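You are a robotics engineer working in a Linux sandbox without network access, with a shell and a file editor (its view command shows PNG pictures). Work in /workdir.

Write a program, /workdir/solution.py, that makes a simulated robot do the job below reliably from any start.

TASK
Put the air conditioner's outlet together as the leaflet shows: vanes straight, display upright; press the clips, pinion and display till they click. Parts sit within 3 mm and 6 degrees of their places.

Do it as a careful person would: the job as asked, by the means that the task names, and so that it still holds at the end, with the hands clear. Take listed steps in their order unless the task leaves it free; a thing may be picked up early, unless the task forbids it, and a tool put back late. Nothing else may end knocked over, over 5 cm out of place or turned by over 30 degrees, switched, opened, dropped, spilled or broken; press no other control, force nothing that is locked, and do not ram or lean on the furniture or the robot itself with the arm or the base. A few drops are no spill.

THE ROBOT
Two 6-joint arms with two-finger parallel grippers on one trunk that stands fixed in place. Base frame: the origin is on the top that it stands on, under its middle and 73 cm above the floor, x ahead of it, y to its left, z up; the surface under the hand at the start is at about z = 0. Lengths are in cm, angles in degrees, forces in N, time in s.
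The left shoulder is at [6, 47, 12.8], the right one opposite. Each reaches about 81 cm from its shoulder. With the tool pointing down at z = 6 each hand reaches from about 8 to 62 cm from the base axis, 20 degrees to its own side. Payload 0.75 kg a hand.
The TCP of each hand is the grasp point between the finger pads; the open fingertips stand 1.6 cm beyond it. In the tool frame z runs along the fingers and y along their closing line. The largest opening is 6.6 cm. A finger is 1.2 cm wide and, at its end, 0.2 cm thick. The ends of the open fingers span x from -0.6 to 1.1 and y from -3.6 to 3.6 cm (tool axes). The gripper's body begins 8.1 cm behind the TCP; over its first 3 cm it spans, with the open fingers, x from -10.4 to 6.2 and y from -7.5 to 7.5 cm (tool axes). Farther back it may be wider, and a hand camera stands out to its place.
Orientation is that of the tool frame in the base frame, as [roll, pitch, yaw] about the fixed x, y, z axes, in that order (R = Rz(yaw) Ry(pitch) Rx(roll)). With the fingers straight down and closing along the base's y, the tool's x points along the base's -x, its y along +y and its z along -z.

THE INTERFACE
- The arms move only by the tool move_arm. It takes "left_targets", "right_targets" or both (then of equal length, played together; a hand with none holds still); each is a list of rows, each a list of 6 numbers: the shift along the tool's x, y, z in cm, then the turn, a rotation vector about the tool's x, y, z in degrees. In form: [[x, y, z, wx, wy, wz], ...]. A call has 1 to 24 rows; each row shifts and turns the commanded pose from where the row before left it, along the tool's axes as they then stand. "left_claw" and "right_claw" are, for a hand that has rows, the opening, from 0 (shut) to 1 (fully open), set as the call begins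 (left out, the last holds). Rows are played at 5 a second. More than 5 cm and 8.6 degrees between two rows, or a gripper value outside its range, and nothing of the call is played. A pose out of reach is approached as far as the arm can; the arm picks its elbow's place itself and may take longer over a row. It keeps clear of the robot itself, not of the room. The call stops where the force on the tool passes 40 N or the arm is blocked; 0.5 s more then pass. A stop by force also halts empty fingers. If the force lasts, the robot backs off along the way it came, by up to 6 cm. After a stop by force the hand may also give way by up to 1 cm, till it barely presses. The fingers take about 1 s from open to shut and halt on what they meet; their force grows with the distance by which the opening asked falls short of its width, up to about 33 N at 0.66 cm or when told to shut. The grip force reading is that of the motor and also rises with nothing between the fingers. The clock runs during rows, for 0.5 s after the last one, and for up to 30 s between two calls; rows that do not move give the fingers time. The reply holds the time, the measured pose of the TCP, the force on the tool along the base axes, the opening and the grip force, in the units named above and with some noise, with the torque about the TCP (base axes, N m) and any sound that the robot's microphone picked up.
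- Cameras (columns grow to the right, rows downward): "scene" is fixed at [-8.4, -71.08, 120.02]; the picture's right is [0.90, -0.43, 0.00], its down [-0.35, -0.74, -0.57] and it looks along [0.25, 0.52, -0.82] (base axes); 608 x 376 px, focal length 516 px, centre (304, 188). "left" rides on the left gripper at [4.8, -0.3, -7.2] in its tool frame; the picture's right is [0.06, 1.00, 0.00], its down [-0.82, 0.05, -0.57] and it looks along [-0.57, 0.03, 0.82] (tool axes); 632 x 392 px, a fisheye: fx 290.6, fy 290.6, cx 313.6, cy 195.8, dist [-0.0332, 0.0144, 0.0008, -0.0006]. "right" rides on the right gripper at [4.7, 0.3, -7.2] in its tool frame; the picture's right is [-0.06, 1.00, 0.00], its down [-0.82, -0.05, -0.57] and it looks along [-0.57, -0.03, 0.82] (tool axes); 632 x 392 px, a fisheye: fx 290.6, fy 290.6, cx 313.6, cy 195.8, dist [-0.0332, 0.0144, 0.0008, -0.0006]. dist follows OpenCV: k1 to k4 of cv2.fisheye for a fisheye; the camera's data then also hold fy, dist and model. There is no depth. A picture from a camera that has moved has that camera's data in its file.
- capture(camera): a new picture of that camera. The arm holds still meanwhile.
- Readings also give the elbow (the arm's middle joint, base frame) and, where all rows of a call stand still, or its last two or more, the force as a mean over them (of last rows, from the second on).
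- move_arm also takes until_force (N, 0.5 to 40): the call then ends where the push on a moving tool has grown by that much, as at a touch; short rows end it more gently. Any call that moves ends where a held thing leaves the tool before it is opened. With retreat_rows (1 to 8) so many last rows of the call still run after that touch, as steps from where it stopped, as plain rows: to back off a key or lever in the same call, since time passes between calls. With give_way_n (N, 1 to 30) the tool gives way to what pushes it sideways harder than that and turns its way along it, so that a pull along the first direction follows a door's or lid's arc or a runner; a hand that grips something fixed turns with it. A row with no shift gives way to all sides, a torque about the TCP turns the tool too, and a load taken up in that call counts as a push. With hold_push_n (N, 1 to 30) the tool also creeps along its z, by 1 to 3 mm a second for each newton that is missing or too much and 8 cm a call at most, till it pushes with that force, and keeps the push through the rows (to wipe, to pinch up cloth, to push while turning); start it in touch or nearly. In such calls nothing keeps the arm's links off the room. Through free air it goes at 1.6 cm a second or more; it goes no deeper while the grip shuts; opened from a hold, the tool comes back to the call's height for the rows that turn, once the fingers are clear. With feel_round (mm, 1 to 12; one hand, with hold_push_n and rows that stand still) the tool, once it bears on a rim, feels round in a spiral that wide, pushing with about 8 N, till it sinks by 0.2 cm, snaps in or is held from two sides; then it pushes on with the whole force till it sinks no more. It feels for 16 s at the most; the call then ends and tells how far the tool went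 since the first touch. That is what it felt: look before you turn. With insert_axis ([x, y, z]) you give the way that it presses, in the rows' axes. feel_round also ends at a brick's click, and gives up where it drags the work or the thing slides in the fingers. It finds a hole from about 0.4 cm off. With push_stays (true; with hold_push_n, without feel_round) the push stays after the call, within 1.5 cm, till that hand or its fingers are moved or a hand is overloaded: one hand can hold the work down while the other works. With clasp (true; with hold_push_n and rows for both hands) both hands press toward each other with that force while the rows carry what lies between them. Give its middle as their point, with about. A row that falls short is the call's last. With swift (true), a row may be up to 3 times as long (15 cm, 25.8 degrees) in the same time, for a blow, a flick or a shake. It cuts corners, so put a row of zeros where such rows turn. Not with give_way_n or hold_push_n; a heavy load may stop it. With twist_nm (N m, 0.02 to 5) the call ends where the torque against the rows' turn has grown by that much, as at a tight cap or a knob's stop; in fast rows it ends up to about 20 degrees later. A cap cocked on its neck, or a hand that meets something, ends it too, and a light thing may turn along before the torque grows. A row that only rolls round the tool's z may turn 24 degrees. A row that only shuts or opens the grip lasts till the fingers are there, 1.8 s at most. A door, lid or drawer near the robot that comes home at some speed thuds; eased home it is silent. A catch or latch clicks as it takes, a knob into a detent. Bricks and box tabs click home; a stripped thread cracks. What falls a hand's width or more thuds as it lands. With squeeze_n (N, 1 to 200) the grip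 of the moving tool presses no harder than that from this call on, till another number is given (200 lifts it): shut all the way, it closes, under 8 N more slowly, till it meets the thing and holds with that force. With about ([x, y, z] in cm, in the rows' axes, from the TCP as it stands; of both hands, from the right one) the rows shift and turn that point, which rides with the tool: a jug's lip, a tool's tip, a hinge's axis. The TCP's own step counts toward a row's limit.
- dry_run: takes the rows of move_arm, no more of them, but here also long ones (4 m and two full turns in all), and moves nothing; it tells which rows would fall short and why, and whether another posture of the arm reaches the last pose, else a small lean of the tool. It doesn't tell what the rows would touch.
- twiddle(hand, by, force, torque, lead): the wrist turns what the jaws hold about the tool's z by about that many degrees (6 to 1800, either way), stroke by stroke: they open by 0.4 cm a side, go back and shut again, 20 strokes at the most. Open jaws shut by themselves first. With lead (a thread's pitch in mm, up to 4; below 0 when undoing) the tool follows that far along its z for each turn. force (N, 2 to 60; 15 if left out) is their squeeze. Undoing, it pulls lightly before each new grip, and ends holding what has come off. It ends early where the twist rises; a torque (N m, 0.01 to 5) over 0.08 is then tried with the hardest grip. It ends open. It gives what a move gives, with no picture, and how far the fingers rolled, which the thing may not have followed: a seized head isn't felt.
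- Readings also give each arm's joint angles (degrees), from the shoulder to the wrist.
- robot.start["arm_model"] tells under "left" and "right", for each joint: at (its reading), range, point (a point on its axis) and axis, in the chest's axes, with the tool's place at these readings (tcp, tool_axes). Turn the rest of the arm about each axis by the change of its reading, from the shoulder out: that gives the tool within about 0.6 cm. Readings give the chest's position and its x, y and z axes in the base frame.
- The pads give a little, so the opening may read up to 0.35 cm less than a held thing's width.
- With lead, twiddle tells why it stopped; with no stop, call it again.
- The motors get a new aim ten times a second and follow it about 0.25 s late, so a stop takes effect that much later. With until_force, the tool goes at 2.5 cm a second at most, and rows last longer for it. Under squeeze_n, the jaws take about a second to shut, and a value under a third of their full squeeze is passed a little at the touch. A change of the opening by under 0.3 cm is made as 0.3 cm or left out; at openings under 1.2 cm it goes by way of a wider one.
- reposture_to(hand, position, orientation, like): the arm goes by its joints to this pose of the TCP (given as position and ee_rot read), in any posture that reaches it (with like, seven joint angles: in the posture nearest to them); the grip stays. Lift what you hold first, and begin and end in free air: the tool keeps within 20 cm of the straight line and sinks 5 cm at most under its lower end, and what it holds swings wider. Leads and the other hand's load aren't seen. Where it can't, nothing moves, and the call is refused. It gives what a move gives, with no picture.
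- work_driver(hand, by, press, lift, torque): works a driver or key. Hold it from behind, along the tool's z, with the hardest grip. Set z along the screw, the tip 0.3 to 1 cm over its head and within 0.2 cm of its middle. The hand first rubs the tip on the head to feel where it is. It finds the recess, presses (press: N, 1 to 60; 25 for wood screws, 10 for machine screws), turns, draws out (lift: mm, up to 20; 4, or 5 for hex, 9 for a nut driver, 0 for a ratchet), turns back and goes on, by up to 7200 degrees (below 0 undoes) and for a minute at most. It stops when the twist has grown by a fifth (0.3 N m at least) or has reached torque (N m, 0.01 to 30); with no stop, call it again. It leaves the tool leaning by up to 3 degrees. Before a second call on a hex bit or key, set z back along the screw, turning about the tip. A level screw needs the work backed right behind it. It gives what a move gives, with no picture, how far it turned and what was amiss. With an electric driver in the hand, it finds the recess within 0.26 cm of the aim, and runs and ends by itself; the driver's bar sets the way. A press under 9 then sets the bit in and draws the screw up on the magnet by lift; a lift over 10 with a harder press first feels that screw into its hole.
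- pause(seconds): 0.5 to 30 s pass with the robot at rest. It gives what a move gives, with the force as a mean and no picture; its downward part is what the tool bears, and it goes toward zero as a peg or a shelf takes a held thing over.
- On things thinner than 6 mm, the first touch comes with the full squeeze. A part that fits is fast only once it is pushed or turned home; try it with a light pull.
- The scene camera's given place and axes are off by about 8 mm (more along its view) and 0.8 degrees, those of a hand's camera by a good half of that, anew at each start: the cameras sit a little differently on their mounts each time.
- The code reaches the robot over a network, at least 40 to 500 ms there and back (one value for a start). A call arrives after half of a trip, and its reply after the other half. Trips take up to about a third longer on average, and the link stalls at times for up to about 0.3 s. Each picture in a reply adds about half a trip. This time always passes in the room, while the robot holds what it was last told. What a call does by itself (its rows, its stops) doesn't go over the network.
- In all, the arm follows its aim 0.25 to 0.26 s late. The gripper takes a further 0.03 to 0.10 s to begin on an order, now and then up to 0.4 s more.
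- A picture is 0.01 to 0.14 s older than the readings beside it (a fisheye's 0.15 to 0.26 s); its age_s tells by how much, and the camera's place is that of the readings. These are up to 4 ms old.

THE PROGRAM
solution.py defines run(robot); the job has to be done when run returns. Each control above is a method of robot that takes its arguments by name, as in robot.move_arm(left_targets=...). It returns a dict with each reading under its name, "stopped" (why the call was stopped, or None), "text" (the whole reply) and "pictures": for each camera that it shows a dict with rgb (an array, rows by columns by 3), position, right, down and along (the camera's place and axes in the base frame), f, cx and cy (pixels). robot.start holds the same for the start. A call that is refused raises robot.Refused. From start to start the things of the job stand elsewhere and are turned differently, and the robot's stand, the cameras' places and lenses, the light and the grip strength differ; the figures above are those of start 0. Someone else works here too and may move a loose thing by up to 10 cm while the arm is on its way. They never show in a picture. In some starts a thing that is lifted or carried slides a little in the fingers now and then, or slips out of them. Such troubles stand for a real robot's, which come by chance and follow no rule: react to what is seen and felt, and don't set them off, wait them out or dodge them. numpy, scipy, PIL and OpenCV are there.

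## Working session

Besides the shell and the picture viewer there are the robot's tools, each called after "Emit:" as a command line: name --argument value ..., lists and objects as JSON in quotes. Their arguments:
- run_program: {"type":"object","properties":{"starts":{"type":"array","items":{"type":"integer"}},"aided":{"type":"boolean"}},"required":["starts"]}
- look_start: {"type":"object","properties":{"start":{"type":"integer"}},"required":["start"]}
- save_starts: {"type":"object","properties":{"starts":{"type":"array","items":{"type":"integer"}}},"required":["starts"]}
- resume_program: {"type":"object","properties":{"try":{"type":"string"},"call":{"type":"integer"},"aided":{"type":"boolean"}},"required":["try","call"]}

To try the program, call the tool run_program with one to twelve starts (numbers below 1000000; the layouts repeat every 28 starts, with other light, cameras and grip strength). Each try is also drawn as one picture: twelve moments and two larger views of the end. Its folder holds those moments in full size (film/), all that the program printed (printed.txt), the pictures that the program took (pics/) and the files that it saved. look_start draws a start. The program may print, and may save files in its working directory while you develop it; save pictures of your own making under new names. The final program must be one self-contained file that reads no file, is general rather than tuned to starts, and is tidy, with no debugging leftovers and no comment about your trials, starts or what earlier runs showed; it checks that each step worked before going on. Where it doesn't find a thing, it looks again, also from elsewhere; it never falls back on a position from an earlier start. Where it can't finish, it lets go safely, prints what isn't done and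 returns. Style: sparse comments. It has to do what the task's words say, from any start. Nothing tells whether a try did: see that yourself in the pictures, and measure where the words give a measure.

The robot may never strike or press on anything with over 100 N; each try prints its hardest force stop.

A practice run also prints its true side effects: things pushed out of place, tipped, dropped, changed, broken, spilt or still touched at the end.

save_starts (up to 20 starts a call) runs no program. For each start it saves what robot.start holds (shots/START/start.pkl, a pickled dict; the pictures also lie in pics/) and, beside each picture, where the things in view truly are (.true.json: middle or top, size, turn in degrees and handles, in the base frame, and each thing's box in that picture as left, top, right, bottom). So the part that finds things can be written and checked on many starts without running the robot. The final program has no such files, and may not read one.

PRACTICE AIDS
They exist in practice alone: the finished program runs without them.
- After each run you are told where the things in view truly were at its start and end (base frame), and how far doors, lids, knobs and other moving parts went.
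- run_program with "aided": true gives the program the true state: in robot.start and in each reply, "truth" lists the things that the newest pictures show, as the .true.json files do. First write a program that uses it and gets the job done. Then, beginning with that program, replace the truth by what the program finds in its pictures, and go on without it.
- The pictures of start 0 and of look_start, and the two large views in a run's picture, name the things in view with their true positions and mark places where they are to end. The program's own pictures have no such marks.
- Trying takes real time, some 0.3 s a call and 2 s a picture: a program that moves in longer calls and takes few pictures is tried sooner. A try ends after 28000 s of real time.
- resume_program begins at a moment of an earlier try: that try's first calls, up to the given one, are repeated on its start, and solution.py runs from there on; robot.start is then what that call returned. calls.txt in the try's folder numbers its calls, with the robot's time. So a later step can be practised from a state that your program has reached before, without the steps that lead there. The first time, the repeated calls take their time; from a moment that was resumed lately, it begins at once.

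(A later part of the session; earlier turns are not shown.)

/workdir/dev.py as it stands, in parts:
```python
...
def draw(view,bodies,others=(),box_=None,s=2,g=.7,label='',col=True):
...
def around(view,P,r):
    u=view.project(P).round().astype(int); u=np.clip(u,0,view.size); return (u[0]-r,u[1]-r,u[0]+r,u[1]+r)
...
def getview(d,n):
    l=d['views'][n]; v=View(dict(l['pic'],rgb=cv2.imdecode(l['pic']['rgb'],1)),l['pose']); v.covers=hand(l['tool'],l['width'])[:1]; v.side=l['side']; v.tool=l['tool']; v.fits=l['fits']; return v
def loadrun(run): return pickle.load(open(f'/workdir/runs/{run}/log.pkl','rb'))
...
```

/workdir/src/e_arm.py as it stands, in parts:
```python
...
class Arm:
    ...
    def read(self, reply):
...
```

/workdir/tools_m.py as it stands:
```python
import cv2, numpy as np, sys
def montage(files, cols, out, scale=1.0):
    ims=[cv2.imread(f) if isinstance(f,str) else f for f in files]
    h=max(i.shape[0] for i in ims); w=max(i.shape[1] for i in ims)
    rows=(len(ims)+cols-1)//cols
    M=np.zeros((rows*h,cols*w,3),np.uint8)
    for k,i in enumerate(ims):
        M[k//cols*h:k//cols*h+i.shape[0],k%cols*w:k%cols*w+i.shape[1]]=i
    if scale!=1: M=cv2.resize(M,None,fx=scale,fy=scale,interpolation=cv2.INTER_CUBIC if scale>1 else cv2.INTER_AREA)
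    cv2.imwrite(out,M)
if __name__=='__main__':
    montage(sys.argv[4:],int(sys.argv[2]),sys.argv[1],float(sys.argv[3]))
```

Emit:
run_program --starts '[79,82,135,138,112,113,114,115,116,117]'

```text
start 79: the program ran to its end; ended at 2108 s after 1534 calls; force stops 0; side effects: none; picture: runs/031_start79/film.png
truly, at the start (base frame, cm): air vane middle [18.8, 38.1, 3.5], turned -72.0 degrees; air vane middle [20.2, 34.1, 3.5], turned -72.0 degrees; air vane middle [21.5, 30.1, 3.5], turned -72.0 degrees; air vane middle [22.8, 26.1, 3.5], turned -72.0 degrees; air vane middle [27.2, 40.9, 3.5], turned -72.0 degrees; air vane middle [28.5, 36.9, 3.5], turned -72.0 degrees; air vane middle [29.8, 32.9, 3.5], turned -72.0 degrees; air vane middle [31.2, 28.9, 3.5], turned -72.0 degrees; link bar middle [11.1, -30.6, 1.2], turned 60.0 degrees; link bar middle [15.1, -18.6, 1.2], turned -177.0 degrees; louvre flap middle [42.2, 5.8, 1.6], turned -99.0 degrees; swing motor middle [45.1, -37.9, 1.5], turned 164.0 degrees; bearing clip middle [41.1, -25.1, 0.6], turned 56.0 degrees; bearing clip middle [13.1, -33.5, 0.6], turned -179.0 degrees; drive pinion middle [12.9, -4.2, 0.9], turned 61.0 degrees; display module middle [34.8, -29.6, 1.1], turned 105.0 degrees
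truly, at the end (base frame, cm): air vane middle [29.8, -3.0, 3.5], turned -90.0 degrees; air vane middle [29.8, -10.0, 3.5], turned -89.0 degrees; air vane middle [29.8, 8.5, 3.5], turned -91.0 degrees; air vane middle [29.8, 15.4, 3.5], turned -91.0 degrees; air vane middle [29.8, 0.5, 3.5], turned -90.0 degrees; air vane middle [29.8, -6.5, 3.5], turned -89.0 degrees; air vane middle [29.8, 5.0, 3.5], turned -91.0 degrees; air vane middle [29.8, 12.0, 3.5], turned -91.0 degrees; link bar middle [31.6, -4.8, 5.2], turned 90.0 degrees; link bar middle [31.6, 10.2, 5.2], turned -90.0 degrees; louvre flap middle [22.7, 2.7, 3.2], turned -90.0 degrees; swing motor middle [29.4, -15.3, 2.3], turned -90.0 degrees; bearing clip middle [24.0, 17.8, 3.6], turned -90.0 degrees; bearing clip middle [24.0, -12.4, 3.6], turned 90.0 degrees; drive pinion middle [29.8, -15.3, 3.7], turned 34.0 degrees; display module middle [29.0, 20.8, 1.9], turned -90.0 degrees
The outlet is put together.
MB 277 cpu 168 calls 1360 pics 167 clock 2108

start 82: the program ran to its end; ended at 2626 s after 1560 calls; force stops 0; side effects: none; picture: runs/031_start82/film.png
truly, at the start (base frame, cm): air vane middle [22.0, 38.2, 3.5], turned -119.0 degrees; air vane middle [19.9, 34.5, 3.5], turned -119.0 degrees; air vane middle [17.9, 30.8, 3.5], turned -119.0 degrees; air vane middle [15.9, 27.1, 3.5], turned -119.0 degrees; air vane middle [29.7, 34.0, 3.5], turned -119.0 degrees; air vane middle [27.7, 30.3, 3.5], turned -119.0 degrees; air vane middle [25.7, 26.6, 3.5], turned -119.0 degrees; air vane middle [23.7, 22.9, 3.5], turned -119.0 degrees; link bar middle [36.9, -37.9, 0.8], turned -47.0 degrees; link bar middle [47.6, -35.9, 1.2], turned -14.0 degrees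; louvre flap middle [40.1, -3.3, 1.6], turned -92.0 degrees; swing motor middle [26.6, -27.0, 1.5], turned 174.0 degrees; bearing clip middle [17.2, -28.7, 0.6], turned 48.0 degrees; bearing clip middle [45.0, -27.5, 0.6], turned 176.0 degrees; drive pinion middle [7.1, -30.3, 0.9], turned -145.0 degrees; display module middle [21.6, -46.8, 1.1], turned 110.0 degrees
truly, at the end (base frame, cm): air vane middle [29.8, -4.5, 3.5], turned -89.0 degrees; air vane middle [29.8, -8.0, 3.5], turned -91.0 degrees; air vane middle [29.8, -15.0, 3.5], turned -90.0 degrees; air vane middle [29.8, 3.5, 3.5], turned -89.0 degrees; air vane middle [29.8, -11.5, 3.5], turned -89.0 degrees; air vane middle [29.8, 0.0, 3.5], turned -89.0 degrees; air vane middle [29.8, 7.0, 3.5], turned -89.0 degrees; air vane middle [29.8, 10.5, 3.5], turned -90.0 degrees; link bar middle [31.7, -9.8, 5.2], turned -90.0 degrees; link bar middle [31.6, 5.3, 5.2], turned 90.0 degrees; louvre flap middle [22.6, -2.2, 3.2], turned -90.0 degrees; swing motor middle [29.4, -20.3, 2.3], turned -90.0 degrees; bearing clip middle [24.0, 12.8, 3.6], turned -91.0 degrees; bearing clip middle [24.0, -17.4, 3.6], turned 90.0 degrees; drive pinion middle [29.8, -20.3, 3.7], turned -172.0 degrees; display module middle [29.0, 15.8, 1.9], turned -90.0 degrees
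the right arm has no free way
The outlet is put together.
MB 279 cpu 176 calls 1384 pics 169 clock 2626

start 135: the program ran to its end; ended at 2125 s after 1464 calls; force stops 0; side effects: none; picture: runs/031_start135/film.png
truly, at the start (base frame, cm): air vane middle [18.8, 38.1, 3.5], turned -72.0 degrees; air vane middle [20.2, 34.1, 3.5], turned -72.0 degrees; air vane middle [21.5, 30.1, 3.5], turned -72.0 degrees; air vane middle [22.8, 26.1, 3.5], turned -72.0 degrees; air vane middle [27.2, 40.9, 3.5], turned -72.0 degrees; air vane middle [28.5, 36.9, 3.5], turned -72.0 degrees; air vane middle [29.8, 32.9, 3.5], turned -72.0 degrees; air vane middle [31.2, 28.9, 3.5], turned -72.0 degrees; link bar middle [11.1, -30.6, 1.2], turned 60.0 degrees; link bar middle [15.1, -18.6, 1.2], turned -177.0 degrees; louvre flap middle [42.2, 5.8, 1.6], turned -99.0 degrees; swing motor middle [45.1, -37.9, 1.5], turned 164.0 degrees; bearing clip middle [41.1, -25.1, 0.6], turned 56.0 degrees; bearing clip middle [13.1, -33.5, 0.6], turned -179.0 degrees; drive pinion middle [12.9, -4.2, 0.9], turned 61.0 degrees; display module middle [34.8, -29.6, 1.1], turned 105.0 degrees
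truly, at the end (base frame, cm): air vane middle [29.8, -3.0, 3.5], turned -90.0 degrees; air vane middle [29.8, -10.0, 3.5], turned -89.0 degrees; air vane middle [29.8, 8.5, 3.5], turned -90.0 degrees; air vane middle [29.8, 15.5, 3.5], turned -89.0 degrees; air vane middle [29.8, 0.5, 3.5], turned -89.0 degrees; air vane middle [29.8, -6.5, 3.5], turned -90.0 degrees; air vane middle [29.8, 5.0, 3.5], turned -90.0 degrees; air vane middle [29.8, 12.0, 3.5], turned -89.0 degrees; link bar middle [31.7, -4.8, 5.2], turned 90.0 degrees; link bar middle [31.6, 10.3, 5.2], turned -90.0 degrees; louvre flap middle [22.6, 2.7, 3.2], turned -90.0 degrees; swing motor middle [29.4, -15.3, 2.3], turned -88.0 degrees; bearing clip middle [24.0, 17.8, 3.6], turned -90.0 degrees; bearing clip middle [24.0, -12.4, 3.6], turned 90.0 degrees; drive pinion middle [29.8, -15.3, 3.7], turned 42.0 degrees; display module middle [29.0, 20.8, 1.9], turned -90.0 degrees
The outlet is put together.
MB 278 cpu 174 calls 1299 pics 161 clock 2125

start 138: the program ran to its end; ended at 2643 s after 1691 calls; force stops 0; side effects: none; picture: runs/031_start138/film.png
truly, at the start (base frame, cm): air vane middle [22.0, 38.2, 3.5], turned -119.0 degrees; air vane middle [19.9, 34.5, 3.5], turned -119.0 degrees; air vane middle [17.9, 30.8, 3.5], turned -119.0 degrees; air vane middle [15.9, 27.1, 3.5], turned -119.0 degrees; air vane middle [29.7, 34.0, 3.5], turned -119.0 degrees; air vane middle [27.7, 30.3, 3.5], turned -119.0 degrees; air vane middle [25.7, 26.6, 3.5], turned -119.0 degrees; air vane middle [23.7, 22.9, 3.5], turned -119.0 degrees; link bar middle [36.9, -37.9, 0.8], turned -47.0 degrees; link bar middle [47.6, -35.9, 1.2], turned -14.0 degrees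; louvre flap middle [40.1, -3.3, 1.6], turned -92.0 degrees; swing motor middle [26.6, -27.0, 1.5], turned 174.0 degrees; bearing clip middle [17.2, -28.7, 0.6], turned 48.0 degrees; bearing clip middle [45.0, -27.5, 0.6], turned 176.0 degrees; drive pinion middle [7.1, -30.3, 0.9], turned -145.0 degrees; display module middle [21.6, -46.8, 1.1], turned 110.0 degrees
truly, at the end (base frame, cm): air vane middle [29.8, -4.5, 3.5], turned -91.0 degrees; air vane middle [29.8, -8.0, 3.5], turned -90.0 degrees; air vane middle [29.8, -15.0, 3.5], turned -89.0 degrees; air vane middle [29.8, 0.0, 3.5], turned -90.0 degrees; air vane middle [29.8, -11.5, 3.5], turned -90.0 degrees; air vane middle [29.8, 3.5, 3.5], turned -90.0 degrees; air vane middle [29.8, 7.0, 3.5], turned -90.0 degrees; air vane middle [29.8, 10.5, 3.5], turned -90.0 degrees; link bar middle [31.7, -9.8, 5.2], turned 90.0 degrees; link bar middle [31.6, 5.3, 5.2], turned 90.0 degrees; louvre flap middle [22.6, -2.3, 3.2], turned -90.0 degrees; swing motor middle [27.5, -34.8, 1.3], turned 177.0 degrees; bearing clip middle [24.0, 12.8, 3.6], turned 90.0 degrees; bearing clip middle [24.0, -17.4, 3.6], turned 90.0 degrees; display module middle [21.6, -46.8, 1.1], turned 110.0 degrees; link bar rest middle [32.5, -37.4, 0.6], turned -105.0 degrees
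the right arm has no free way
the right arm was stopped on its way
Stopped: a motor was not found
Not done: motor, pinion, display
MB 279 cpu 239 calls 1447 pics 212 clock 2642

start 112: the program ran to its end; ended at 1960 s after 1465 calls; force stops 0; side effects: none; picture: runs/031_start112/film.png
truly, at the start (base frame, cm): air vane middle [22.9, 42.9, 3.5], turned -76.0 degrees; air vane middle [23.9, 38.8, 3.5], turned -76.0 degrees; air vane middle [24.9, 34.7, 3.5], turned -76.0 degrees; air vane middle [26.0, 30.6, 3.5], turned -76.0 degrees; air vane middle [31.4, 45.0, 3.5], turned -76.0 degrees; air vane middle [32.4, 40.9, 3.5], turned -76.0 degrees; air vane middle [33.5, 36.9, 3.5], turned -76.0 degrees; air vane middle [34.5, 32.8, 3.5], turned -76.0 degrees; link bar middle [14.5, -24.4, 1.2], turned -15.0 degrees; link bar middle [38.8, -30.8, 1.2], turned -8.0 degrees; louvre flap middle [41.8, 5.3, 1.6], turned -98.0 degrees; swing motor middle [8.5, -12.9, 1.5], turned 8.0 degrees; bearing clip middle [38.3, -26.1, 0.6], turned -58.0 degrees; bearing clip middle [13.1, 4.2, 0.6], turned 68.0 degrees; drive pinion middle [55.0, -31.3, 0.9], turned -172.0 degrees; display module middle [32.3, -41.0, 1.1], turned 98.0 degrees
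truly, at the end (base frame, cm): air vane middle [29.8, -3.0, 3.5], turned -89.0 degrees; air vane middle [29.8, -10.0, 3.5], turned -89.0 degrees; air vane middle [29.8, 8.5, 3.5], turned -89.0 degrees; air vane middle [29.8, 15.5, 3.5], turned -88.0 degrees; air vane middle [29.8, 0.5, 3.5], turned -88.0 degrees; air vane middle [29.8, -6.5, 3.5], turned -90.0 degrees; air vane middle [29.8, 5.0, 3.5], turned -89.0 degrees; air vane middle [29.8, 12.0, 3.5], turned -89.0 degrees; link bar middle [31.6, 10.2, 5.2], turned 90.0 degrees; link bar middle [31.6, -4.8, 5.2], turned 90.0 degrees; louvre flap middle [22.6, 2.8, 3.2], turned -90.0 degrees; swing motor middle [29.4, -15.3, 2.3], turned -90.0 degrees; bearing clip middle [24.0, -12.4, 3.6], turned 90.0 degrees; bearing clip middle [24.0, 17.8, 3.6], turned -90.0 degrees; drive pinion middle [29.8, -15.3, 3.7], turned -17.0 degrees; display module middle [29.0, 20.8, 1.9], turned -90.0 degrees
The outlet is put together.
MB 277 cpu 143 calls 1310 pics 158 clock 1960

start 113: the program ran to its end; ended at 2092 s after 1438 calls; force stops 0; side effects: none; picture: runs/031_start113/film.png
truly, at the start (base frame, cm): air vane middle [25.8, 39.6, 3.5], turned -99.0 degrees; air vane middle [25.2, 35.4, 3.5], turned -99.0 degrees; air vane middle [24.5, 31.3, 3.5], turned -99.0 degrees; air vane middle [23.9, 27.1, 3.5], turned -99.0 degrees; air vane middle [34.5, 38.2, 3.5], turned -99.0 degrees; air vane middle [33.9, 34.1, 3.5], turned -99.0 degrees; air vane middle [33.2, 29.9, 3.5], turned -99.0 degrees; air vane middle [32.6, 25.8, 3.5], turned -99.0 degrees; link bar middle [8.7, -19.8, 1.2], turned 136.0 degrees; link bar middle [21.1, -26.0, 1.9], turned 55.0 degrees; louvre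 flap middle [33.9, -2.4, 1.6], turned -87.0 degrees; swing motor middle [-1.8, -19.0, 1.5], turned 76.0 degrees; bearing clip middle [40.9, -28.4, 0.6], turned 175.0 degrees; bearing clip middle [29.7, -34.2, 0.6], turned -49.0 degrees; drive pinion middle [55.1, -19.6, 0.9], turned 117.0 degrees; display module middle [32.4, -25.2, 1.1], turned -128.0 degrees
truly, at the end (base frame, cm): air vane middle [24.8, 0.5, 3.5], turned -91.0 degrees; air vane middle [24.8, -6.5, 3.5], turned -90.0 degrees; air vane middle [24.8, 8.5, 3.5], turned -90.0 degrees; air vane middle [24.8, 15.5, 3.5], turned -91.0 degrees; air vane middle [24.8, -3.0, 3.5], turned -90.0 degrees; air vane middle [24.8, -10.0, 3.5], turned -89.0 degrees; air vane middle [24.8, 5.0, 3.5], turned -90.0 degrees; air vane middle [24.8, 12.0, 3.5], turned -91.0 degrees; link bar middle [26.6, -4.8, 5.2], turned 90.0 degrees; link bar middle [26.6, 10.2, 5.2], turned 90.0 degrees; louvre flap middle [17.6, 2.8, 3.2], turned -90.0 degrees; swing motor middle [24.4, -15.3, 2.3], turned -90.0 degrees; bearing clip middle [19.0, 17.8, 3.6], turned -90.0 degrees; drive pinion middle [24.8, -15.3, 3.7], turned -75.0 degrees; display module middle [24.0, 20.8, 1.9], turned -90.0 degrees; vane peg board middle [29.1, 32.8, 1.0], turned -99.0 degrees
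The outlet is put together.
MB 278 cpu 165 calls 1275 pics 157 clock 2092

start 114: the program ran to its end; ended at 2247 s after 1625 calls; force stops 0; side effects: none; picture: runs/031_start114/film.png
truly, at the start (base frame, cm): air vane middle [17.9, 36.2, 3.5], turned -77.0 degrees; air vane middle [18.8, 32.1, 3.5], turned -77.0 degrees; air vane middle [19.8, 28.0, 3.5], turned -77.0 degrees; air vane middle [20.7, 23.9, 3.5], turned -77.0 degrees; air vane middle [26.4, 38.2, 3.5], turned -77.0 degrees; air vane middle [27.4, 34.1, 3.5], turned -77.0 degrees; air vane middle [28.3, 30.0, 3.5], turned -77.0 degrees; air vane middle [29.3, 25.9, 3.5], turned -77.0 degrees; link bar middle [24.1, -45.3, 1.2], turned 140.0 degrees; link bar middle [17.3, -23.9, 1.2], turned -74.0 degrees; louvre flap middle [41.0, 4.7, 1.6], turned -85.0 degrees; swing motor middle [57.5, -22.1, 1.5], turned -65.0 degrees; bearing clip middle [35.0, -37.4, 0.6], turned 155.0 degrees; bearing clip middle [31.7, -24.4, 0.6], turned 14.0 degrees; drive pinion middle [48.0, 1.3, 0.9], turned -154.0 degrees; display module middle [41.2, -46.8, 1.1], turned -139.0 degrees
truly, at the end (base frame, cm): air vane middle [29.8, -7.9, 3.5], turned -89.0 degrees; air vane middle [29.8, -15.0, 3.5], turned -89.0 degrees; air vane middle [29.8, 3.5, 3.5], turned -90.0 degrees; air vane middle [29.8, 7.0, 3.5], turned -90.0 degrees; air vane middle [29.8, -4.5, 3.5], turned -90.0 degrees; air vane middle [29.8, -11.4, 3.5], turned -89.0 degrees; air vane middle [29.8, 0.0, 3.5], turned -91.0 degrees; air vane middle [29.8, 10.5, 3.5], turned -90.0 degrees; link bar middle [31.6, -9.7, 5.2], turned -90.0 degrees; link bar middle [31.6, 5.2, 5.2], turned -90.0 degrees;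 louvre flap middle [22.6, -2.4, 3.2], turned -90.0 degrees; swing motor middle [29.4, -20.3, 2.3], turned -89.0 degrees; bearing clip middle [24.0, -17.3, 3.6], turned -90.0 degrees; bearing clip middle [24.0, 12.8, 3.6], turned -90.0 degrees; drive pinion middle [29.8, -20.3, 3.7], turned -139.0 degrees; display module middle [29.0, 15.8, 1.9], turned -90.0 degrees
The outlet is put together.
MB 278 cpu 168 calls 1449 pics 170 clock 2247

start 115: the program ran to its end; ended at 2285 s after 1639 calls; force stops 0; side effects: none; picture: runs/031_start115/film.png
truly, at the start (base frame, cm): air vane middle [34.3, 41.9, 3.5], turned -122.0 degrees; air vane middle [32.1, 38.3, 3.5], turned -122.0 degrees; air vane middle [29.8, 34.7, 3.5], turned -122.0 degrees; air vane middle [27.6, 31.2, 3.5], turned -122.0 degrees; air vane middle [41.8, 37.2, 3.5], turned -122.0 degrees; air vane middle [39.5, 33.7, 3.5], turned -122.0 degrees; air vane middle [37.3, 30.1, 3.5], turned -122.0 degrees; air vane middle [35.1, 26.5, 3.5], turned -122.0 degrees; link bar middle [39.6, -49.7, 1.2], turned -33.0 degrees; link bar middle [52.0, -42.7, 1.2], turned -77.0 degrees; louvre flap middle [45.9, -0.5, 1.6], turned -89.0 degrees; swing motor middle [41.9, -34.4, 1.5], turned -65.0 degrees; bearing clip middle [39.6, -6.4, 0.6], turned 5.0 degrees; bearing clip middle [18.2, -17.0, 0.6], turned 60.0 degrees; drive pinion middle [19.5, -26.4, 0.9], turned -37.0 degrees; display module middle [56.6, -30.0, 1.1], turned -65.0 degrees
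truly, at the end (base frame, cm): air vane middle [29.8, -4.5, 3.5], turned -90.0 degrees; air vane middle [29.8, -11.5, 3.5], turned -90.0 degrees; air vane middle [29.8, 0.0, 3.5], turned -89.0 degrees; air vane middle [29.8, 7.0, 3.5], turned -90.0 degrees; air vane middle [29.8, -8.0, 3.5], turned -90.0 degrees; air vane middle [29.8, -15.0, 3.5], turned -90.0 degrees; air vane middle [29.8, 3.5, 3.5], turned -89.0 degrees; air vane middle [29.8, 10.5, 3.5], turned -90.0 degrees; link bar middle [31.7, -9.8, 5.2], turned 90.0 degrees; link bar middle [31.7, 5.3, 5.2], turned 90.0 degrees; louvre flap middle [22.6, -2.1, 3.2], turned -90.0 degrees; swing motor middle [29.4, -20.3, 2.3], turned -90.0 degrees; bearing clip middle [24.0, 12.8, 3.6], turned -90.0 degrees; bearing clip middle [24.0, -17.4, 3.6], turned 90.0 degrees; drive pinion middle [29.8, -20.3, 3.7], turned -74.0 degrees; display module middle [29.0, 15.8, 1.9], turned -90.0 degrees
the right arm has no free way
The outlet is put together.
MB 276 cpu 191 calls 1458 pics 178 clock 2284

start 116: the program ran to its end; ended at 2473 s after 1594 calls; force stops 0; side effects: none; picture: runs/031_start116/film.png
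truly, at the start (base frame, cm): air vane middle [20.3, 41.4, 3.5], turned -71.0 degrees; air vane middle [21.6, 37.4, 3.5], turned -71.0 degrees; air vane middle [23.0, 33.4, 3.5], turned -71.0 degrees; air vane middle [24.3, 29.5, 3.5], turned -71.0 degrees; air vane middle [28.6, 44.2, 3.5], turned -71.0 degrees; air vane middle [29.9, 40.2, 3.5], turned -71.0 degrees; air vane middle [31.3, 36.3, 3.5], turned -71.0 degrees; air vane middle [32.6, 32.3, 3.5], turned -71.0 degrees; link bar middle [9.1, -17.1, 1.2], turned 41.0 degrees; link bar middle [24.9, -42.1, 1.2], turned 68.0 degrees; louvre flap middle [35.1, 6.7, 1.6], turned -84.0 degrees; swing motor middle [49.0, -28.5, 1.5], turned -159.0 degrees; bearing clip middle [21.9, -23.1, 0.6], turned -165.0 degrees; bearing clip middle [35.3, -15.1, 0.6], turned -32.0 degrees; drive pinion middle [13.3, 12.3, 0.9], turned 81.0 degrees; display module middle [30.5, -26.6, 1.1], turned -105.0 degrees
truly, at the end (base frame, cm): air vane middle [24.8, -3.0, 3.5], turned -90.0 degrees; air vane middle [24.8, -10.0, 3.5], turned -90.0 degrees; air vane middle [24.8, 12.0, 3.5], turned -90.0 degrees; air vane middle [24.8, 15.5, 3.5], turned -90.0 degrees; air vane middle [24.8, 0.5, 3.5], turned -89.0 degrees; air vane middle [24.8, -6.5, 3.5], turned -90.0 degrees; air vane middle [24.8, 5.0, 3.5], turned -91.0 degrees; air vane middle [24.8, 8.5, 3.5], turned -91.0 degrees; link bar middle [26.7, 10.3, 5.2], turned 90.0 degrees; link bar middle [26.6, -4.7, 5.2], turned 90.0 degrees; louvre flap middle [17.6, 2.7, 3.2], turned -90.0 degrees; swing motor middle [24.4, -15.3, 2.3], turned -89.0 degrees; bearing clip middle [19.0, -12.4, 3.6], turned 90.0 degrees; bearing clip middle [19.0, 17.8, 3.6], turned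 -90.0 degrees; drive pinion middle [24.8, -15.3, 3.7], turned -172.0 degrees; display module middle [24.0, 20.8, 2.0], turned -90.0 degrees
The outlet is put together.
MB 279 cpu 185 calls 1416 pics 176 clock 2473

start 117: the program ran to its end; ended at 2048 s after 1520 calls; force stops 0; side effects: none; picture: runs/031_start117/film.png
truly, at the start (base frame, cm): air vane middle [26.8, 36.5, 3.5], turned -78.0 degrees; air vane middle [27.7, 32.4, 3.5], turned -78.0 degrees; air vane middle [28.6, 28.3, 3.5], turned -78.0 degrees; air vane middle [29.5, 24.2, 3.5], turned -78.0 degrees; air vane middle [35.4, 38.4, 3.5], turned -78.0 degrees; air vane middle [36.3, 34.3, 3.5], turned -78.0 degrees; air vane middle [37.2, 30.2, 3.5], turned -78.0 degrees; air vane middle [38.1, 26.1, 3.5], turned -78.0 degrees; link bar middle [18.5, -35.6, 1.2], turned 99.0 degrees; link bar middle [13.2, -8.5, 1.2], turned -46.0 degrees; louvre flap middle [45.2, -0.2, 1.6], turned -94.0 degrees; swing motor middle [37.9, -51.6, 1.5], turned 155.0 degrees; bearing clip middle [14.8, -6.7, 0.6], turned -51.0 degrees; bearing clip middle [42.8, -38.1, 0.6], turned 68.0 degrees; drive pinion middle [37.7, -17.7, 0.9], turned 6.0 degrees; display module middle [58.8, -30.1, 1.1], turned -145.0 degrees
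truly, at the end (base frame, cm): air vane middle [29.8, -8.0, 3.5], turned -90.0 degrees; air vane middle [29.8, -15.0, 3.5], turned -90.0 degrees; air vane middle [29.8, 7.0, 3.5], turned -90.0 degrees; air vane middle [29.8, 10.5, 3.5], turned -90.0 degrees; air vane middle [29.8, -4.5, 3.5], turned -90.0 degrees; air vane middle [29.8, -11.5, 3.5], turned -90.0 degrees; air vane middle [29.8, 0.0, 3.5], turned -90.0 degrees; air vane middle [29.8, 3.5, 3.5], turned -90.0 degrees; link bar middle [31.6, -9.8, 5.2], turned 90.0 degrees; link bar middle [31.6, 5.4, 5.2], turned -90.0 degrees; louvre flap middle [22.6, -2.4, 3.2], turned -90.0 degrees; swing motor middle [29.4, -20.3, 2.3], turned -89.0 degrees; bearing clip middle [24.0, 12.8, 3.6], turned 90.0 degrees; bearing clip middle [24.0, -17.4, 3.6], turned 90.0 degrees; drive pinion middle [29.8, -20.3, 3.7], turned 28.0 degrees; display module middle [29.0, 15.8, 1.9], turned -90.0 degrees
The outlet is put together.
MB 277 cpu 162 calls 1350 pics 169 clock 2048
```

```bash
cd /workdir; grep -v "  cmd\|steer\|> rise" runs/031_start138/log.txt | awk '/PLAN motor/{f=1} f' | cut -c1-230 | head -120; grep -v "  cmd\|steer\|> rise\|fingers" runs/031_start113/log.txt | awk '/PLAN left clip/{f=1} /PLAN motor/{f=0} f' | cut -c1-200
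```

```text
PLAN motor t2069 c1212 right from [ 26.6 -26.6   1.4] lean (1, 0) w 2.80 -> [ 29.8 -19.9   0.8] lean (0, 0) slop 0 up 0 SEAT
[152 r c1215 H 0.81 d[-0.57 -0.1  -0.5 ]]
     check MOTOR 0.83 sup 0.95 shown 1.00 [ 0.03  0.   -0.16  0.56  0.02  0.61] [ 26.67 -26.56   1.28]
     fingers 4.60 -> 4.58 f 0 moved [-0.8 -0.9 -1.1]
     fingers 0.00 -> 2.66 f 28 moved [-0.1  0.1 -0.3]
[153 r c1235 H 0.81 d[0.66 0.28 0.58]]
     grip 0.77 of 0.77 [-0.   -0.02 -0.01  0.17 -0.04  0.03] w 2.66
   > insert
   REPLY right stopped in row 6 (right hand): the held thing left the tool; the commanded pose is now the measured one ['stopped in row 6 (right hand): the held thing left the tool; the commanded pose is now the measured one']
## the right arm was stopped on its way
   > take_stock
     fingers 6.60 -> 6.59 f 0 moved [ 0.5  0.  -0.3]
   > seek
[154 r c1240 H 0.83 d[0.2  0.32 0.35]]
[155 r c1243 H 0.81 d[-0.12 -0.24 -0.25]]
[156 r c1246 H 0.93 d[0.02 0.53 0.13]]
[157 r c1249]
[158 r c1252 H 0.92 d[ 0.05  0.05 -0.06]]
[159 l c1256 H 0.74 d[-0.24 -0.63  0.21]]
[160 r c1260 H 0.69 d[-0.14 -0.3  -0.38]]
[161 r c1263 H 0.83 d[-0.05  0.22  0.17]]
[162 r c1266]
[163 l c1270 H 0.68 d[ 0.28 -0.09  0.08]]
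[164 l c1273 H 0.76 d[-0.46  0.25 -0.29]]
[165 r c1277]
[166 r c1280 H 0.88 d[-0.03  0.07 -0.08]]
   > inspect
[167 r c1283 H 0.78 d[0.38 0.02 0.1 ]]
     check MOTOR 0.16 sup 0.30 shown 1.00 [ -1.18  -0.04   0.45  41.74  45.13 -58.31] [ 28.71 -34.68   1.54]
     check MOTOR 0.17 sup 0.24 shown 1.00 [ 0.01  0.2  -0.02  1.91 -6.69  0.47] [ 27.6  -34.06   1.11]
     check MOTOR 0.16 sup 0.22 shown 1.00 [  0.19  -0.05   0.01   0.07  -0.02 -10.5 ] [ 27.23 -35.35   1.16]
     check MOTOR 0.21 sup 0.28 shown 1.00 [ 0.03  0.05 -0.02 -0.32  0.06  0.14] [ 27.49 -35.75   1.12]
     check MOTOR 0.17 sup 0.31 shown 1.00 [-0.1   0.03 -0.   -0.03 -0.02 -1.05] [ 27.64 -34.63   1.45]
     check MOTOR 0.21 sup 0.28 shown 1.00 [ 0.02  0.06 -0.02 -0.39  0.05 -0.22] [ 27.5  -35.75   1.12]
     check MOTOR 0.18 sup 0.27 shown 1.00 [ 0.25 -0.14  0.16  0.98  1.05  2.09] [ 27.16 -35.33   1.48]
     check MOTOR 0.24 sup 0.32 shown 1.00 [ 0.06  0.28 -0.67  4.21 -0.27 -3.61] [ 27.6  -34.05   1.09]
     check MOTOR 0.18 sup 0.25 shown 1.00 [ 0.09  0.04 -0.2   0.17 -0.39 -0.45] [ 27.83 -34.02   1.45]
     check MOTOR 0.17 sup 0.29 shown 1.00 [-0.11  0.06 -0.26 -0.32 -0.28  3.03] [ 27.64 -34.63   1.35]
     check MOTOR 0.14 sup 0.30 shown 1.00 [ 0.03 -0.06 -0.62 -8.6  -4.13 -7.69] [ 27.45 -35.74   0.67]
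     check MOTOR 0.18 sup 0.33 shown 1.00 [ -1.25  -0.34   0.68  45.75  43.67 -63.26] [ 28.69 -34.81   2.01]
[168 r c1286 H 0.77 d[0.21 0.09 0.32]]
[169 l c1290]
[170 l c1293 H 0.86 d[0.09 0.48 0.03]]
[171 r c1297 H 0.77 d[ 0.5  -0.46  0.01]]
[172 r c1300 H 0.61 d[-0.23  0.26  0.18]]
[173 l c1304 H 0.82 d[-0.16  0.1  -0.19]]
[174 r c1308]
[175 l c1312]
[176 r c1316]
[177 l c1320]
[178 r c1324 H 0.75 d[ 0.11 -0.06  0.27]]
   > inspect
[179 r c1327 H 0.71 d[-0.13 -0.02 -0.93]]
     check MOTOR 0.23 sup 0.33 shown 1.00 [ -0.29   0.1   -0.38  -1.49   0.52 -17.78] [ 28.24 -35.66   1.08]
     check MOTOR 0.22 sup 0.31 shown 1.00 [ 0.25 -0.07  0.01 -0.05  0.12 -5.08] [ 27.23 -35.33   1.16]
     check MOTOR 0.26 sup 0.37 shown 1.00 [ -0.01   0.33  -1.4    1.98  -2.05 -17.28] [ 28.39 -35.42   0.06]
[180 r c1330 H 0.80 d[0.32 0.22 0.61]]
   > inspect
[181 r c1333]
     check MOTOR 0.25 sup 0.32 shown 1.00 [ -0.37  -0.07  -0.61 -25.97 -22.01 -14.69] [ 27.17 -35.65   1.28]
     check MOTOR 0.27 sup 0.35 shown 1.00 [-0.13 -0.01  0.01  0.06 -0.04 -1.63] [ 27.25 -35.73   1.15]
     check MOTOR 0.04 sup 0.15 shown 1.00 [  -0.33   -0.29   -0.54   54.02   94.74 -126.17] [ 27.77 -35.39   1.45]
     check MOTOR 0.21 sup 0.29 shown 1.00 [ 0.2  -0.21 -0.07  0.89  0.23  0.24] [ 27.21 -35.29   1.09]
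     check MOTOR 0.26 sup 0.33 shown 1.00 [ 0.1   0.04 -0.34 -5.83 -4.75 -1.85] [ 27.27 -35.65   0.96]
     check MOTOR 0.05 sup 0.16 shown 1.00 [  -0.31   -0.34   -0.47   49.18   91.08 -127.65] [ 27.75 -35.34   1.26]
     check MOTOR 0.22 sup 0.29 shown 1.00 [  0.01  -0.17  -1.11 -22.9  -25.46 -19.04] [ 27.26 -35.52   0.72]
[182 r c1336 H 0.81 d[-0.31  0.12  0.01]]
[183 r c1339 H 0.75 d[0.41 0.22 0.02]]
[184 r c1342]
[185 r c1345 H 0.73 d[ 0.11 -0.02  0.13]]
   > inspect
[186 r c1348 H 0.74 d[-0.12 -0.1  -0.07]]
     check MOTOR 0.27 sup 0.35 shown 1.00 [-0.8   0.06 -0.38 -0.67  0.26 -3.18] [ 27.38 -35.68   0.97]
     check MOTOR 0.27 sup 0.35 shown 1.00 [-0.02  0.01 -0.02 -0.04  0.1  -5.13] [ 27.31 -35.73   1.12]
     check MOTOR 0.10 sup 0.18 shown 1.00 [  -0.     -0.61   -1.31   58.89   94.21 -129.57] [ 27.96 -34.48   1.46]
     check MOTOR 0.17 sup 0.25 shown 1.00 [-0.09  0.02  0.    0.06 -0.1  -2.1 ] [ 27.76 -34.31   1.14]
     check MOTOR 0.22 sup 0.31 shown 1.00 [ 0.11  0.    0.15  1.73  1.26 -1.09] [ 27.03 -35.31   1.42]
     check MOTOR 0.22 sup 0.32 shown 1.00 [ 0.23  0.07  0.34  5.38 -9.95 -6.37] [ 28.01 -33.94   1.57]
     check MOTOR 0.28 sup 0.36 shown 1.00 [-0.78  0.09 -0.6  -0.76 -0.01 -4.89] [ 27.4  -35.66   0.76]
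[187 l c1352 H 0.82 d[ 0.14 -0.07  0.37]]
[188 r c1356]
[189 l c1360 H 0.85 d[0.38 0.08 0.28]]
[190 r c1364 H 0.79 d[0.22 0.2  0.19]]
[191 r c1367]
   > inspect
[192 r c1370]
     check MOTOR 0.18 sup 0.23 shown 1.00 [-0.43 -0.14 -0.12 -0.38  0.3  -2.87] [ 27.15 -35.47   1.06]
     check MOTOR 0.11 sup 0.17 shown 1.00 [-0.23  0.22 -0.01 -0.14 -0.09  9.04] [ 30.72 -34.75   1.27]
     check MOTOR 0.19 sup 0.25 shown 1.00 [ 0.06 -0.11  0.45  0.64 -1.35 -7.56] [ 27.07 -35.42   1.61]
     check MOTOR 0.23 sup 0.30 shown 1.00 [ 0.17  0.19 -0.11 -5.47 -4.47 -0.21] [ 27.22 -35.49   1.1 ]
     check MOTOR 0.18 sup 0.24 shown 1.00 [ 0.11 -0.25  0.23  1.21 -1.06 -0.93] [ 27.13 -35.38   1.4 ]
     check MOTOR 0.25 sup 0.31 shown 1.00 [  0.02  -0.19  -1.87 -10.22  -5.85   2.61] [ 27.39 -35.16  -0.68]
[193 l c1374]
[194 l c1378 H 0.67 d[ 0.   -0.02 -0.12]]
[195 l c1381]
[196 r c1386 H 0.79 d[-0.66  0.29 -0.08]]
[197 r c1390 H 0.80 d[0.16 0.19 0.05]]
[198 r c1393 H 0.67 d[-0.33  0.18  0.07]]
[199 r c1396 H 0.76 d[-0.24  0.45  0.02]]
[200 l c1400 H 0.85 d[ 0.23 -0.56  0.61]]
[201 r c1404 H 0.79 d[0.12 0.12 0.09]]
[202 r c1407 H 0.81 d[ 0.22 -0.1  -0.03]]
   > inspect
[203 l c1412 H 0.92 d[-0.06 -0.07 -0.03]]
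     check MOTOR 0.06 sup 0.23 shown 0.99 [ -0.67  -0.28   0.57  21.54  67.2  -30.82] [25.86 -0.56  2.85]
     check MOTOR 0.19 sup 0.27 shown 0.82 [ -0.     0.31  -0.04  -0.83  -6.58 -10.88] [ 26.36 -14.16   1.92]
     check MOTOR 0.12 sup 0.19 shown 0.65 [ -0.49   0.45  -0.41 -25.03  15.83  24.31] [ 27.49 -13.64   2.08]
     check MOTOR 0.19 sup 0.32 shown 0.76 [ -0.78   0.38   0.41  49.17  71.53 100.57] [ 25.84 -12.77   1.91]
     check MOTOR 0.27 sup 0.44 shown 0.95 [ -0.27  -0.59   0.46  14.62 -77.58 -91.41] [ 26.39 -12.4    1.93]
     check MOTOR 0.05 sup 0.48 shown 0.52 [ -0.83   0.11   0.71  10.98 -96.79 106.8 ] [ 27.44 -12.57   2.18]
     check MOTOR 0.03 sup 0.15 shown 0.39 [ -0.63   0.36   0.36  78.28 133.78   0.13] [ 24.17 -14.57   1.94]
     check MOTOR 0.26 sup 0.44 shown 0.95 [ -0.55  -0.67   0.27   6.75 -75.5  -89.15] [ 26.35 -12.37   1.96]
     check MOTOR 0.05 sup 0.48 shown 0.51 [ -1.02   0.11   0.62   6.01 -98.82 112.04] [ 27.51 -12.49   2.26]
     check MOTOR 0.16 sup 0.30 shown 0.84 [ -0.78   0.13  -0.19 -10.07 131.58 106.72] [ 26.34 -13.94   1.46]
     check MOTOR 0.20 sup 0.33 shown 0.77 [ 0.04 -0.   -0.01 -0.01  0.19  1.36] [ 27.18 -15.47   1.96]
     check MOTOR 0.29 sup 0.45 shown 0.78 [ -1.     0.25  -0.17  23.22  84.67 103.49] [ 26.19 -12.9    1.85]
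     check MOTOR 0.05 sup 0.46 shown 0.50 [  -1.27   -0.31   -0.46   13.27  106.96 -125.3 ] [ 27.56 -12.8    2.03]
     check MOTOR 0.22 sup 0.61 shown 0.61 [  0.32   0.21  -1.33  -0.59 -11.91 -12.72] [ 26.61 -14.86   0.25]
     check MOTOR 0.07 sup 0.21 shown 0.99 [ 0.37 -0.69  1.99  6.96 22.15 14.76] [ 23.82 -14.49   4.67]
     check MOTOR 0.09 sup 0.34 shown 0.91 [   0.77    0.44   -1.84   -0.7  -170.55  -40.86] [ 23.61 -13.7    4.69]
PLAN left clip t1462 c900 right from [ 41.2 -28.2   0.5] lean (-35, 0) w 2.70 -> [9.6 8.8 0. ] lean (40, 0) slop 15 up 0 
[122 r c905]
     check CLIP 0.92 sup 1.00 shown 1.00 [-0.02 -0.01 -0.07 -0.1   0.01  0.02] [ 41.23 -28.19   0.45]
[123 r c920]
     grip 0.98 of 0.98 [ 0.   -0.01 -0.04  0.4  -1.17  0.  ] w 2.59
   > set_down
[124 r c924 H 0.83 d[-0.57 -0.04 -0.29]]
     grip 0.89 of 0.89 [ 0.    0.   -0.01  0.03 -0.35 -0.06] w 2.59
   > let_go
[125 r c938 H 0.79 d[-0.05 -0.1  -0.27]]
     check CLIP 0.81 sup 1.00 shown 1.00 [ 0.28 -0.38 -0.19 -0.25 -0.21 -0.75] [9.78 8.63 0.56]
PLAN left clip t1538 c938 left from [9.8 8.6 0.6] lean (0, 0) w 2.70 -> [19.1 18.   2.8] lean (0, 0) slop 0 up 0 SEAT
[126 l c943 H 0.78 d[-0.37  0.25 -0.57]]
     check CLIP 0.85 sup 0.96 shown 1.00 [ 0.07 -0.3  -0.07  0.24  0.16 -0.29] [9.86 8.33 0.49]
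[127 l c958 H 0.83 d[ 0.   -0.2   0.41]]
     grip 0.76 of 0.76 [-0.03  0.02  0.02 -0.38 -0.36  0.55] w 2.59
   > insert
[128 l c961 H 0.83 d[ 0.19  0.54 -0.26]]
     grip 0.83 of 0.80 [-0.01 -0.   -0.01  0.03  0.73 -0.06] w 2.59
[129 l c966 H 0.75 d[-0.22  0.2  -0.26]]
     grip 0.77 of 0.73 [ 0.   -0.    0.01  0.03  0.41 -0.07] w 2.59
   > press
   REPLY left None ['heard: snap']
   > let_go
PLAN right clip t1614 c986 right from [ 30.1 -33.8   0.6] lean (-30, 0) w 2.70 -> [ 30.2 -34.    0. ] lean (50, 0) slop 10 up 0 
[130 r c990]
     check CLIP 0.86 sup 0.96 shown 1.00 [-0.07 -0.24 -0.09  0.1  -0.11  0.43] [ 29.99 -34.03   0.48]
[131 r c1007]
     grip 0.92 of 0.92 [ 0.06  0.    0.01  0.26 -1.81  0.49] w 2.59
   > set_down
[132 r c1011 H 0.66 d[-0.35 -0.24 -0.45]]
     grip 0.94 of 0.94 [-0.01 -0.01 -0.03 -0.06  0.27 -0.01] w 2.59
   > let_go
[133 r c1023 H 0.68 d[ 0.15  0.08 -0.02]]
     check CLIP 0.72 sup 0.99 shown 1.00 [ 0.22 -0.04 -0.09  0.05  0.09 -0.27] [ 30.22 -34.04   0.66]
PLAN right clip t1686 c1023 right from [ 30.2 -34.    0.7] lean (-10, 0) w 2.70 -> [ 19.2 -12.2   2.8] lean (-10, 0) slop 0 up 0 SEAT
[134 r c1027]
     check CLIP 0.54 sup 0.92 shown 1.00 [ 0.3  -0.07 -0.07  0.08  0.11 -0.19] [ 30.52 -34.1    0.59]
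     check CLIP 0.08 sup 0.19 shown 1.00 [-0.47  0.13 -0.01 -0.06 -0.07 20.43] [ 30.21 -33.57   1.34]
     check CLIP 0.31 sup 0.49 shown 1.00 [-0.   -0.07 -0.02  0.06 -0.11  3.47] [ 30.76 -34.13   0.73]
     check CLIP 0.31 sup 0.48 shown 1.00 [ 0.01 -0.01 -0.02  0.06 -0.09  0.11] [ 30.76 -34.13   0.71]
     check CLIP 0.16 sup 0.31 shown 1.00 [-0.2   0.07  0.04  0.05  0.07 -3.86] [ 30.7  -34.14   0.64]
     check CLIP 0.52 sup 0.89 shown 1.00 [-0.07 -0.08 -0.11  0.14  0.02 -7.69] [ 30.51 -34.1    0.64]
     check CLIP 0.55 sup 0.92 shown 1.00 [ 0.02 -0.01 -0.07  0.05  0.04  0.03] [ 30.52 -34.11   0.57]
     check CLIP 0.11 sup 0.36 shown 1.00 [ 0.05 -0.08 -0.61 -0.26 -0.01 13.31] [ 30.57 -33.74   0.99]
     check CLIP 0.35 sup 0.54 shown 1.00 [ 0.02 -0.05 -0.2  -1.28  0.12  1.32] [ 30.75 -34.1    0.71]
     check CLIP 0.25 sup 0.41 shown 1.00 [-0.05 -0.01  0.29  0.14 -1.05 -0.17] [ 30.71 -34.1    0.99]
     check CLIP 0.28 sup 0.42 shown 1.00 [-0.   -0.02  0.01 -1.02 -0.25 -0.37] [ 30.23 -34.04   0.92]
     check CLIP 0.20 sup 0.35 shown 1.00 [ 0.57 -0.18 -0.1   0.07  0.66 -2.75] [ 30.81 -34.19   0.83]
     check CLIP 0.54 sup 0.91 shown 1.00 [ -0.03  -0.19  -0.4    0.13   0.45 -11.79] [ 30.54 -34.1    0.5 ]
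     check CLIP 0.54 sup 0.94 shown 1.00 [ 0.   -0.02 -0.05 -0.22  0.2  -0.4 ] [ 30.54 -34.12   0.46]
[135 r c1041]
     grip 0.64 of 0.64 0.76 [-0.02 -0.01  0.07  0.01 -0.57  0.06] w 2.59
   > insert
[136 r c1045 H 0.75 d[-0.04 -0.33 -0.3 ]]
     grip 0.77 of 0.65 [-0.   -0.    0.    0.04  0.15 -0.05] w 2.59
[137 r c1051 H 0.73 d[-0.01 -0.07 -0.3 ]]
     grip 0.69 of 0.62 [-0.   -0.    0.    0.04  0.12 -0.05] w 2.59
   > press
   REPLY right None ['heard: snap']
   > let_go
```

View /workdir/runs/031_start138/film.png

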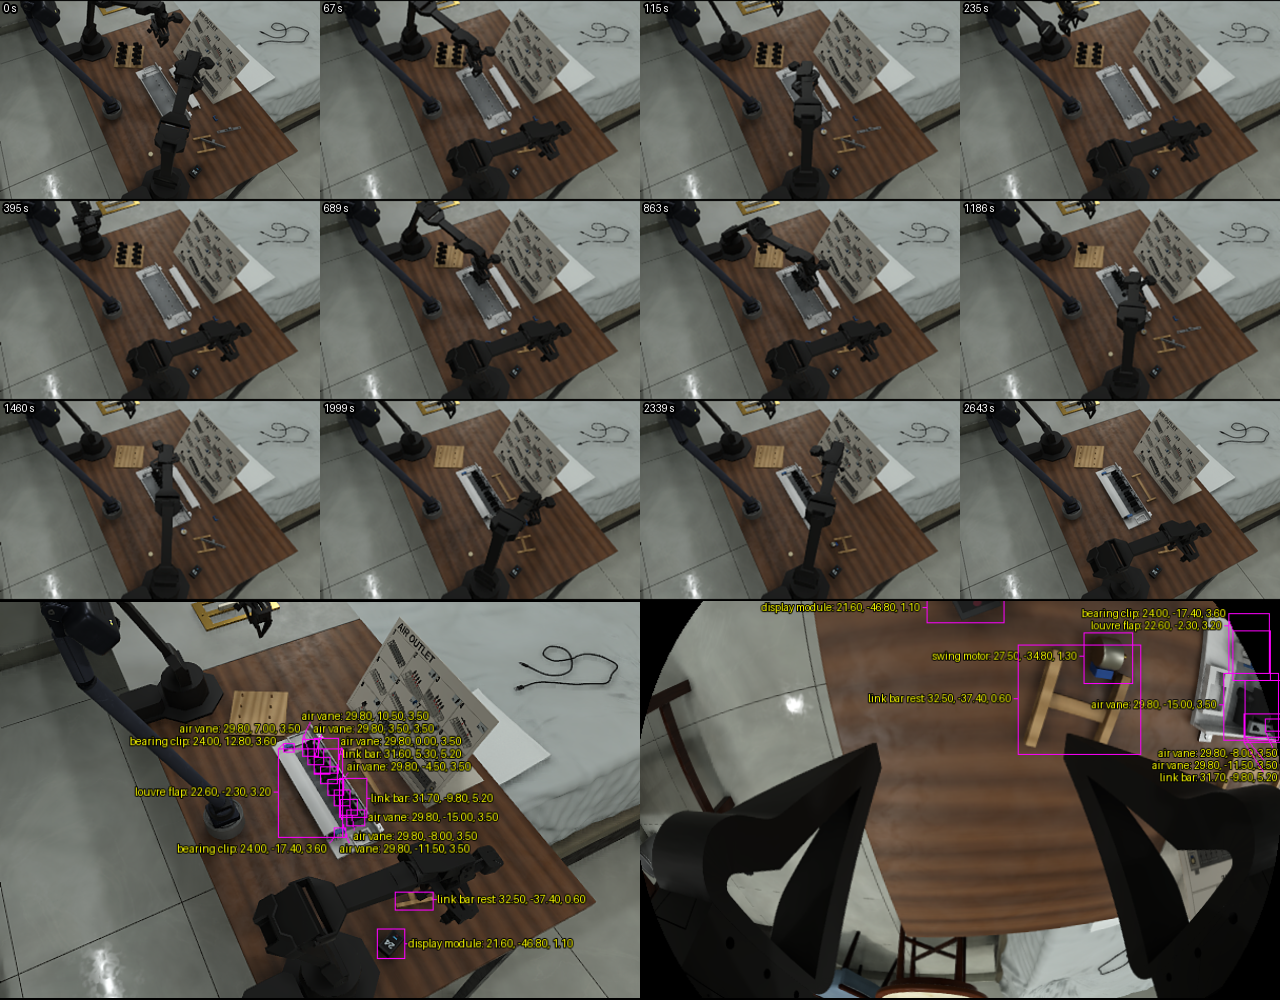

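```bash
cd /workdir && export OMP_NUM_THREADS=1 OPENBLAS_NUM_THREADS=1 && cat > tmp/a.py <<'E'
exec(open('dev.py').read())
d=loadrun('031_start138'); ims=[]
for n in (152,154,157,162,166,167,179,181,186,192):
    v=getview(d,n); P=np.array([27.5,-34.5,1.3]) if n>152 else np.array([26.6,-26.6,1.4])
    fs=[f for f in v.fits if f[0]=='MOTOR']; 
    ims.append(draw(v,[],box_=around(v,P,62),s=3,label=n))
montage(ims,5,'tmp/m.png')
E
python3 tmp/a.py
```

```text
(no output)
```

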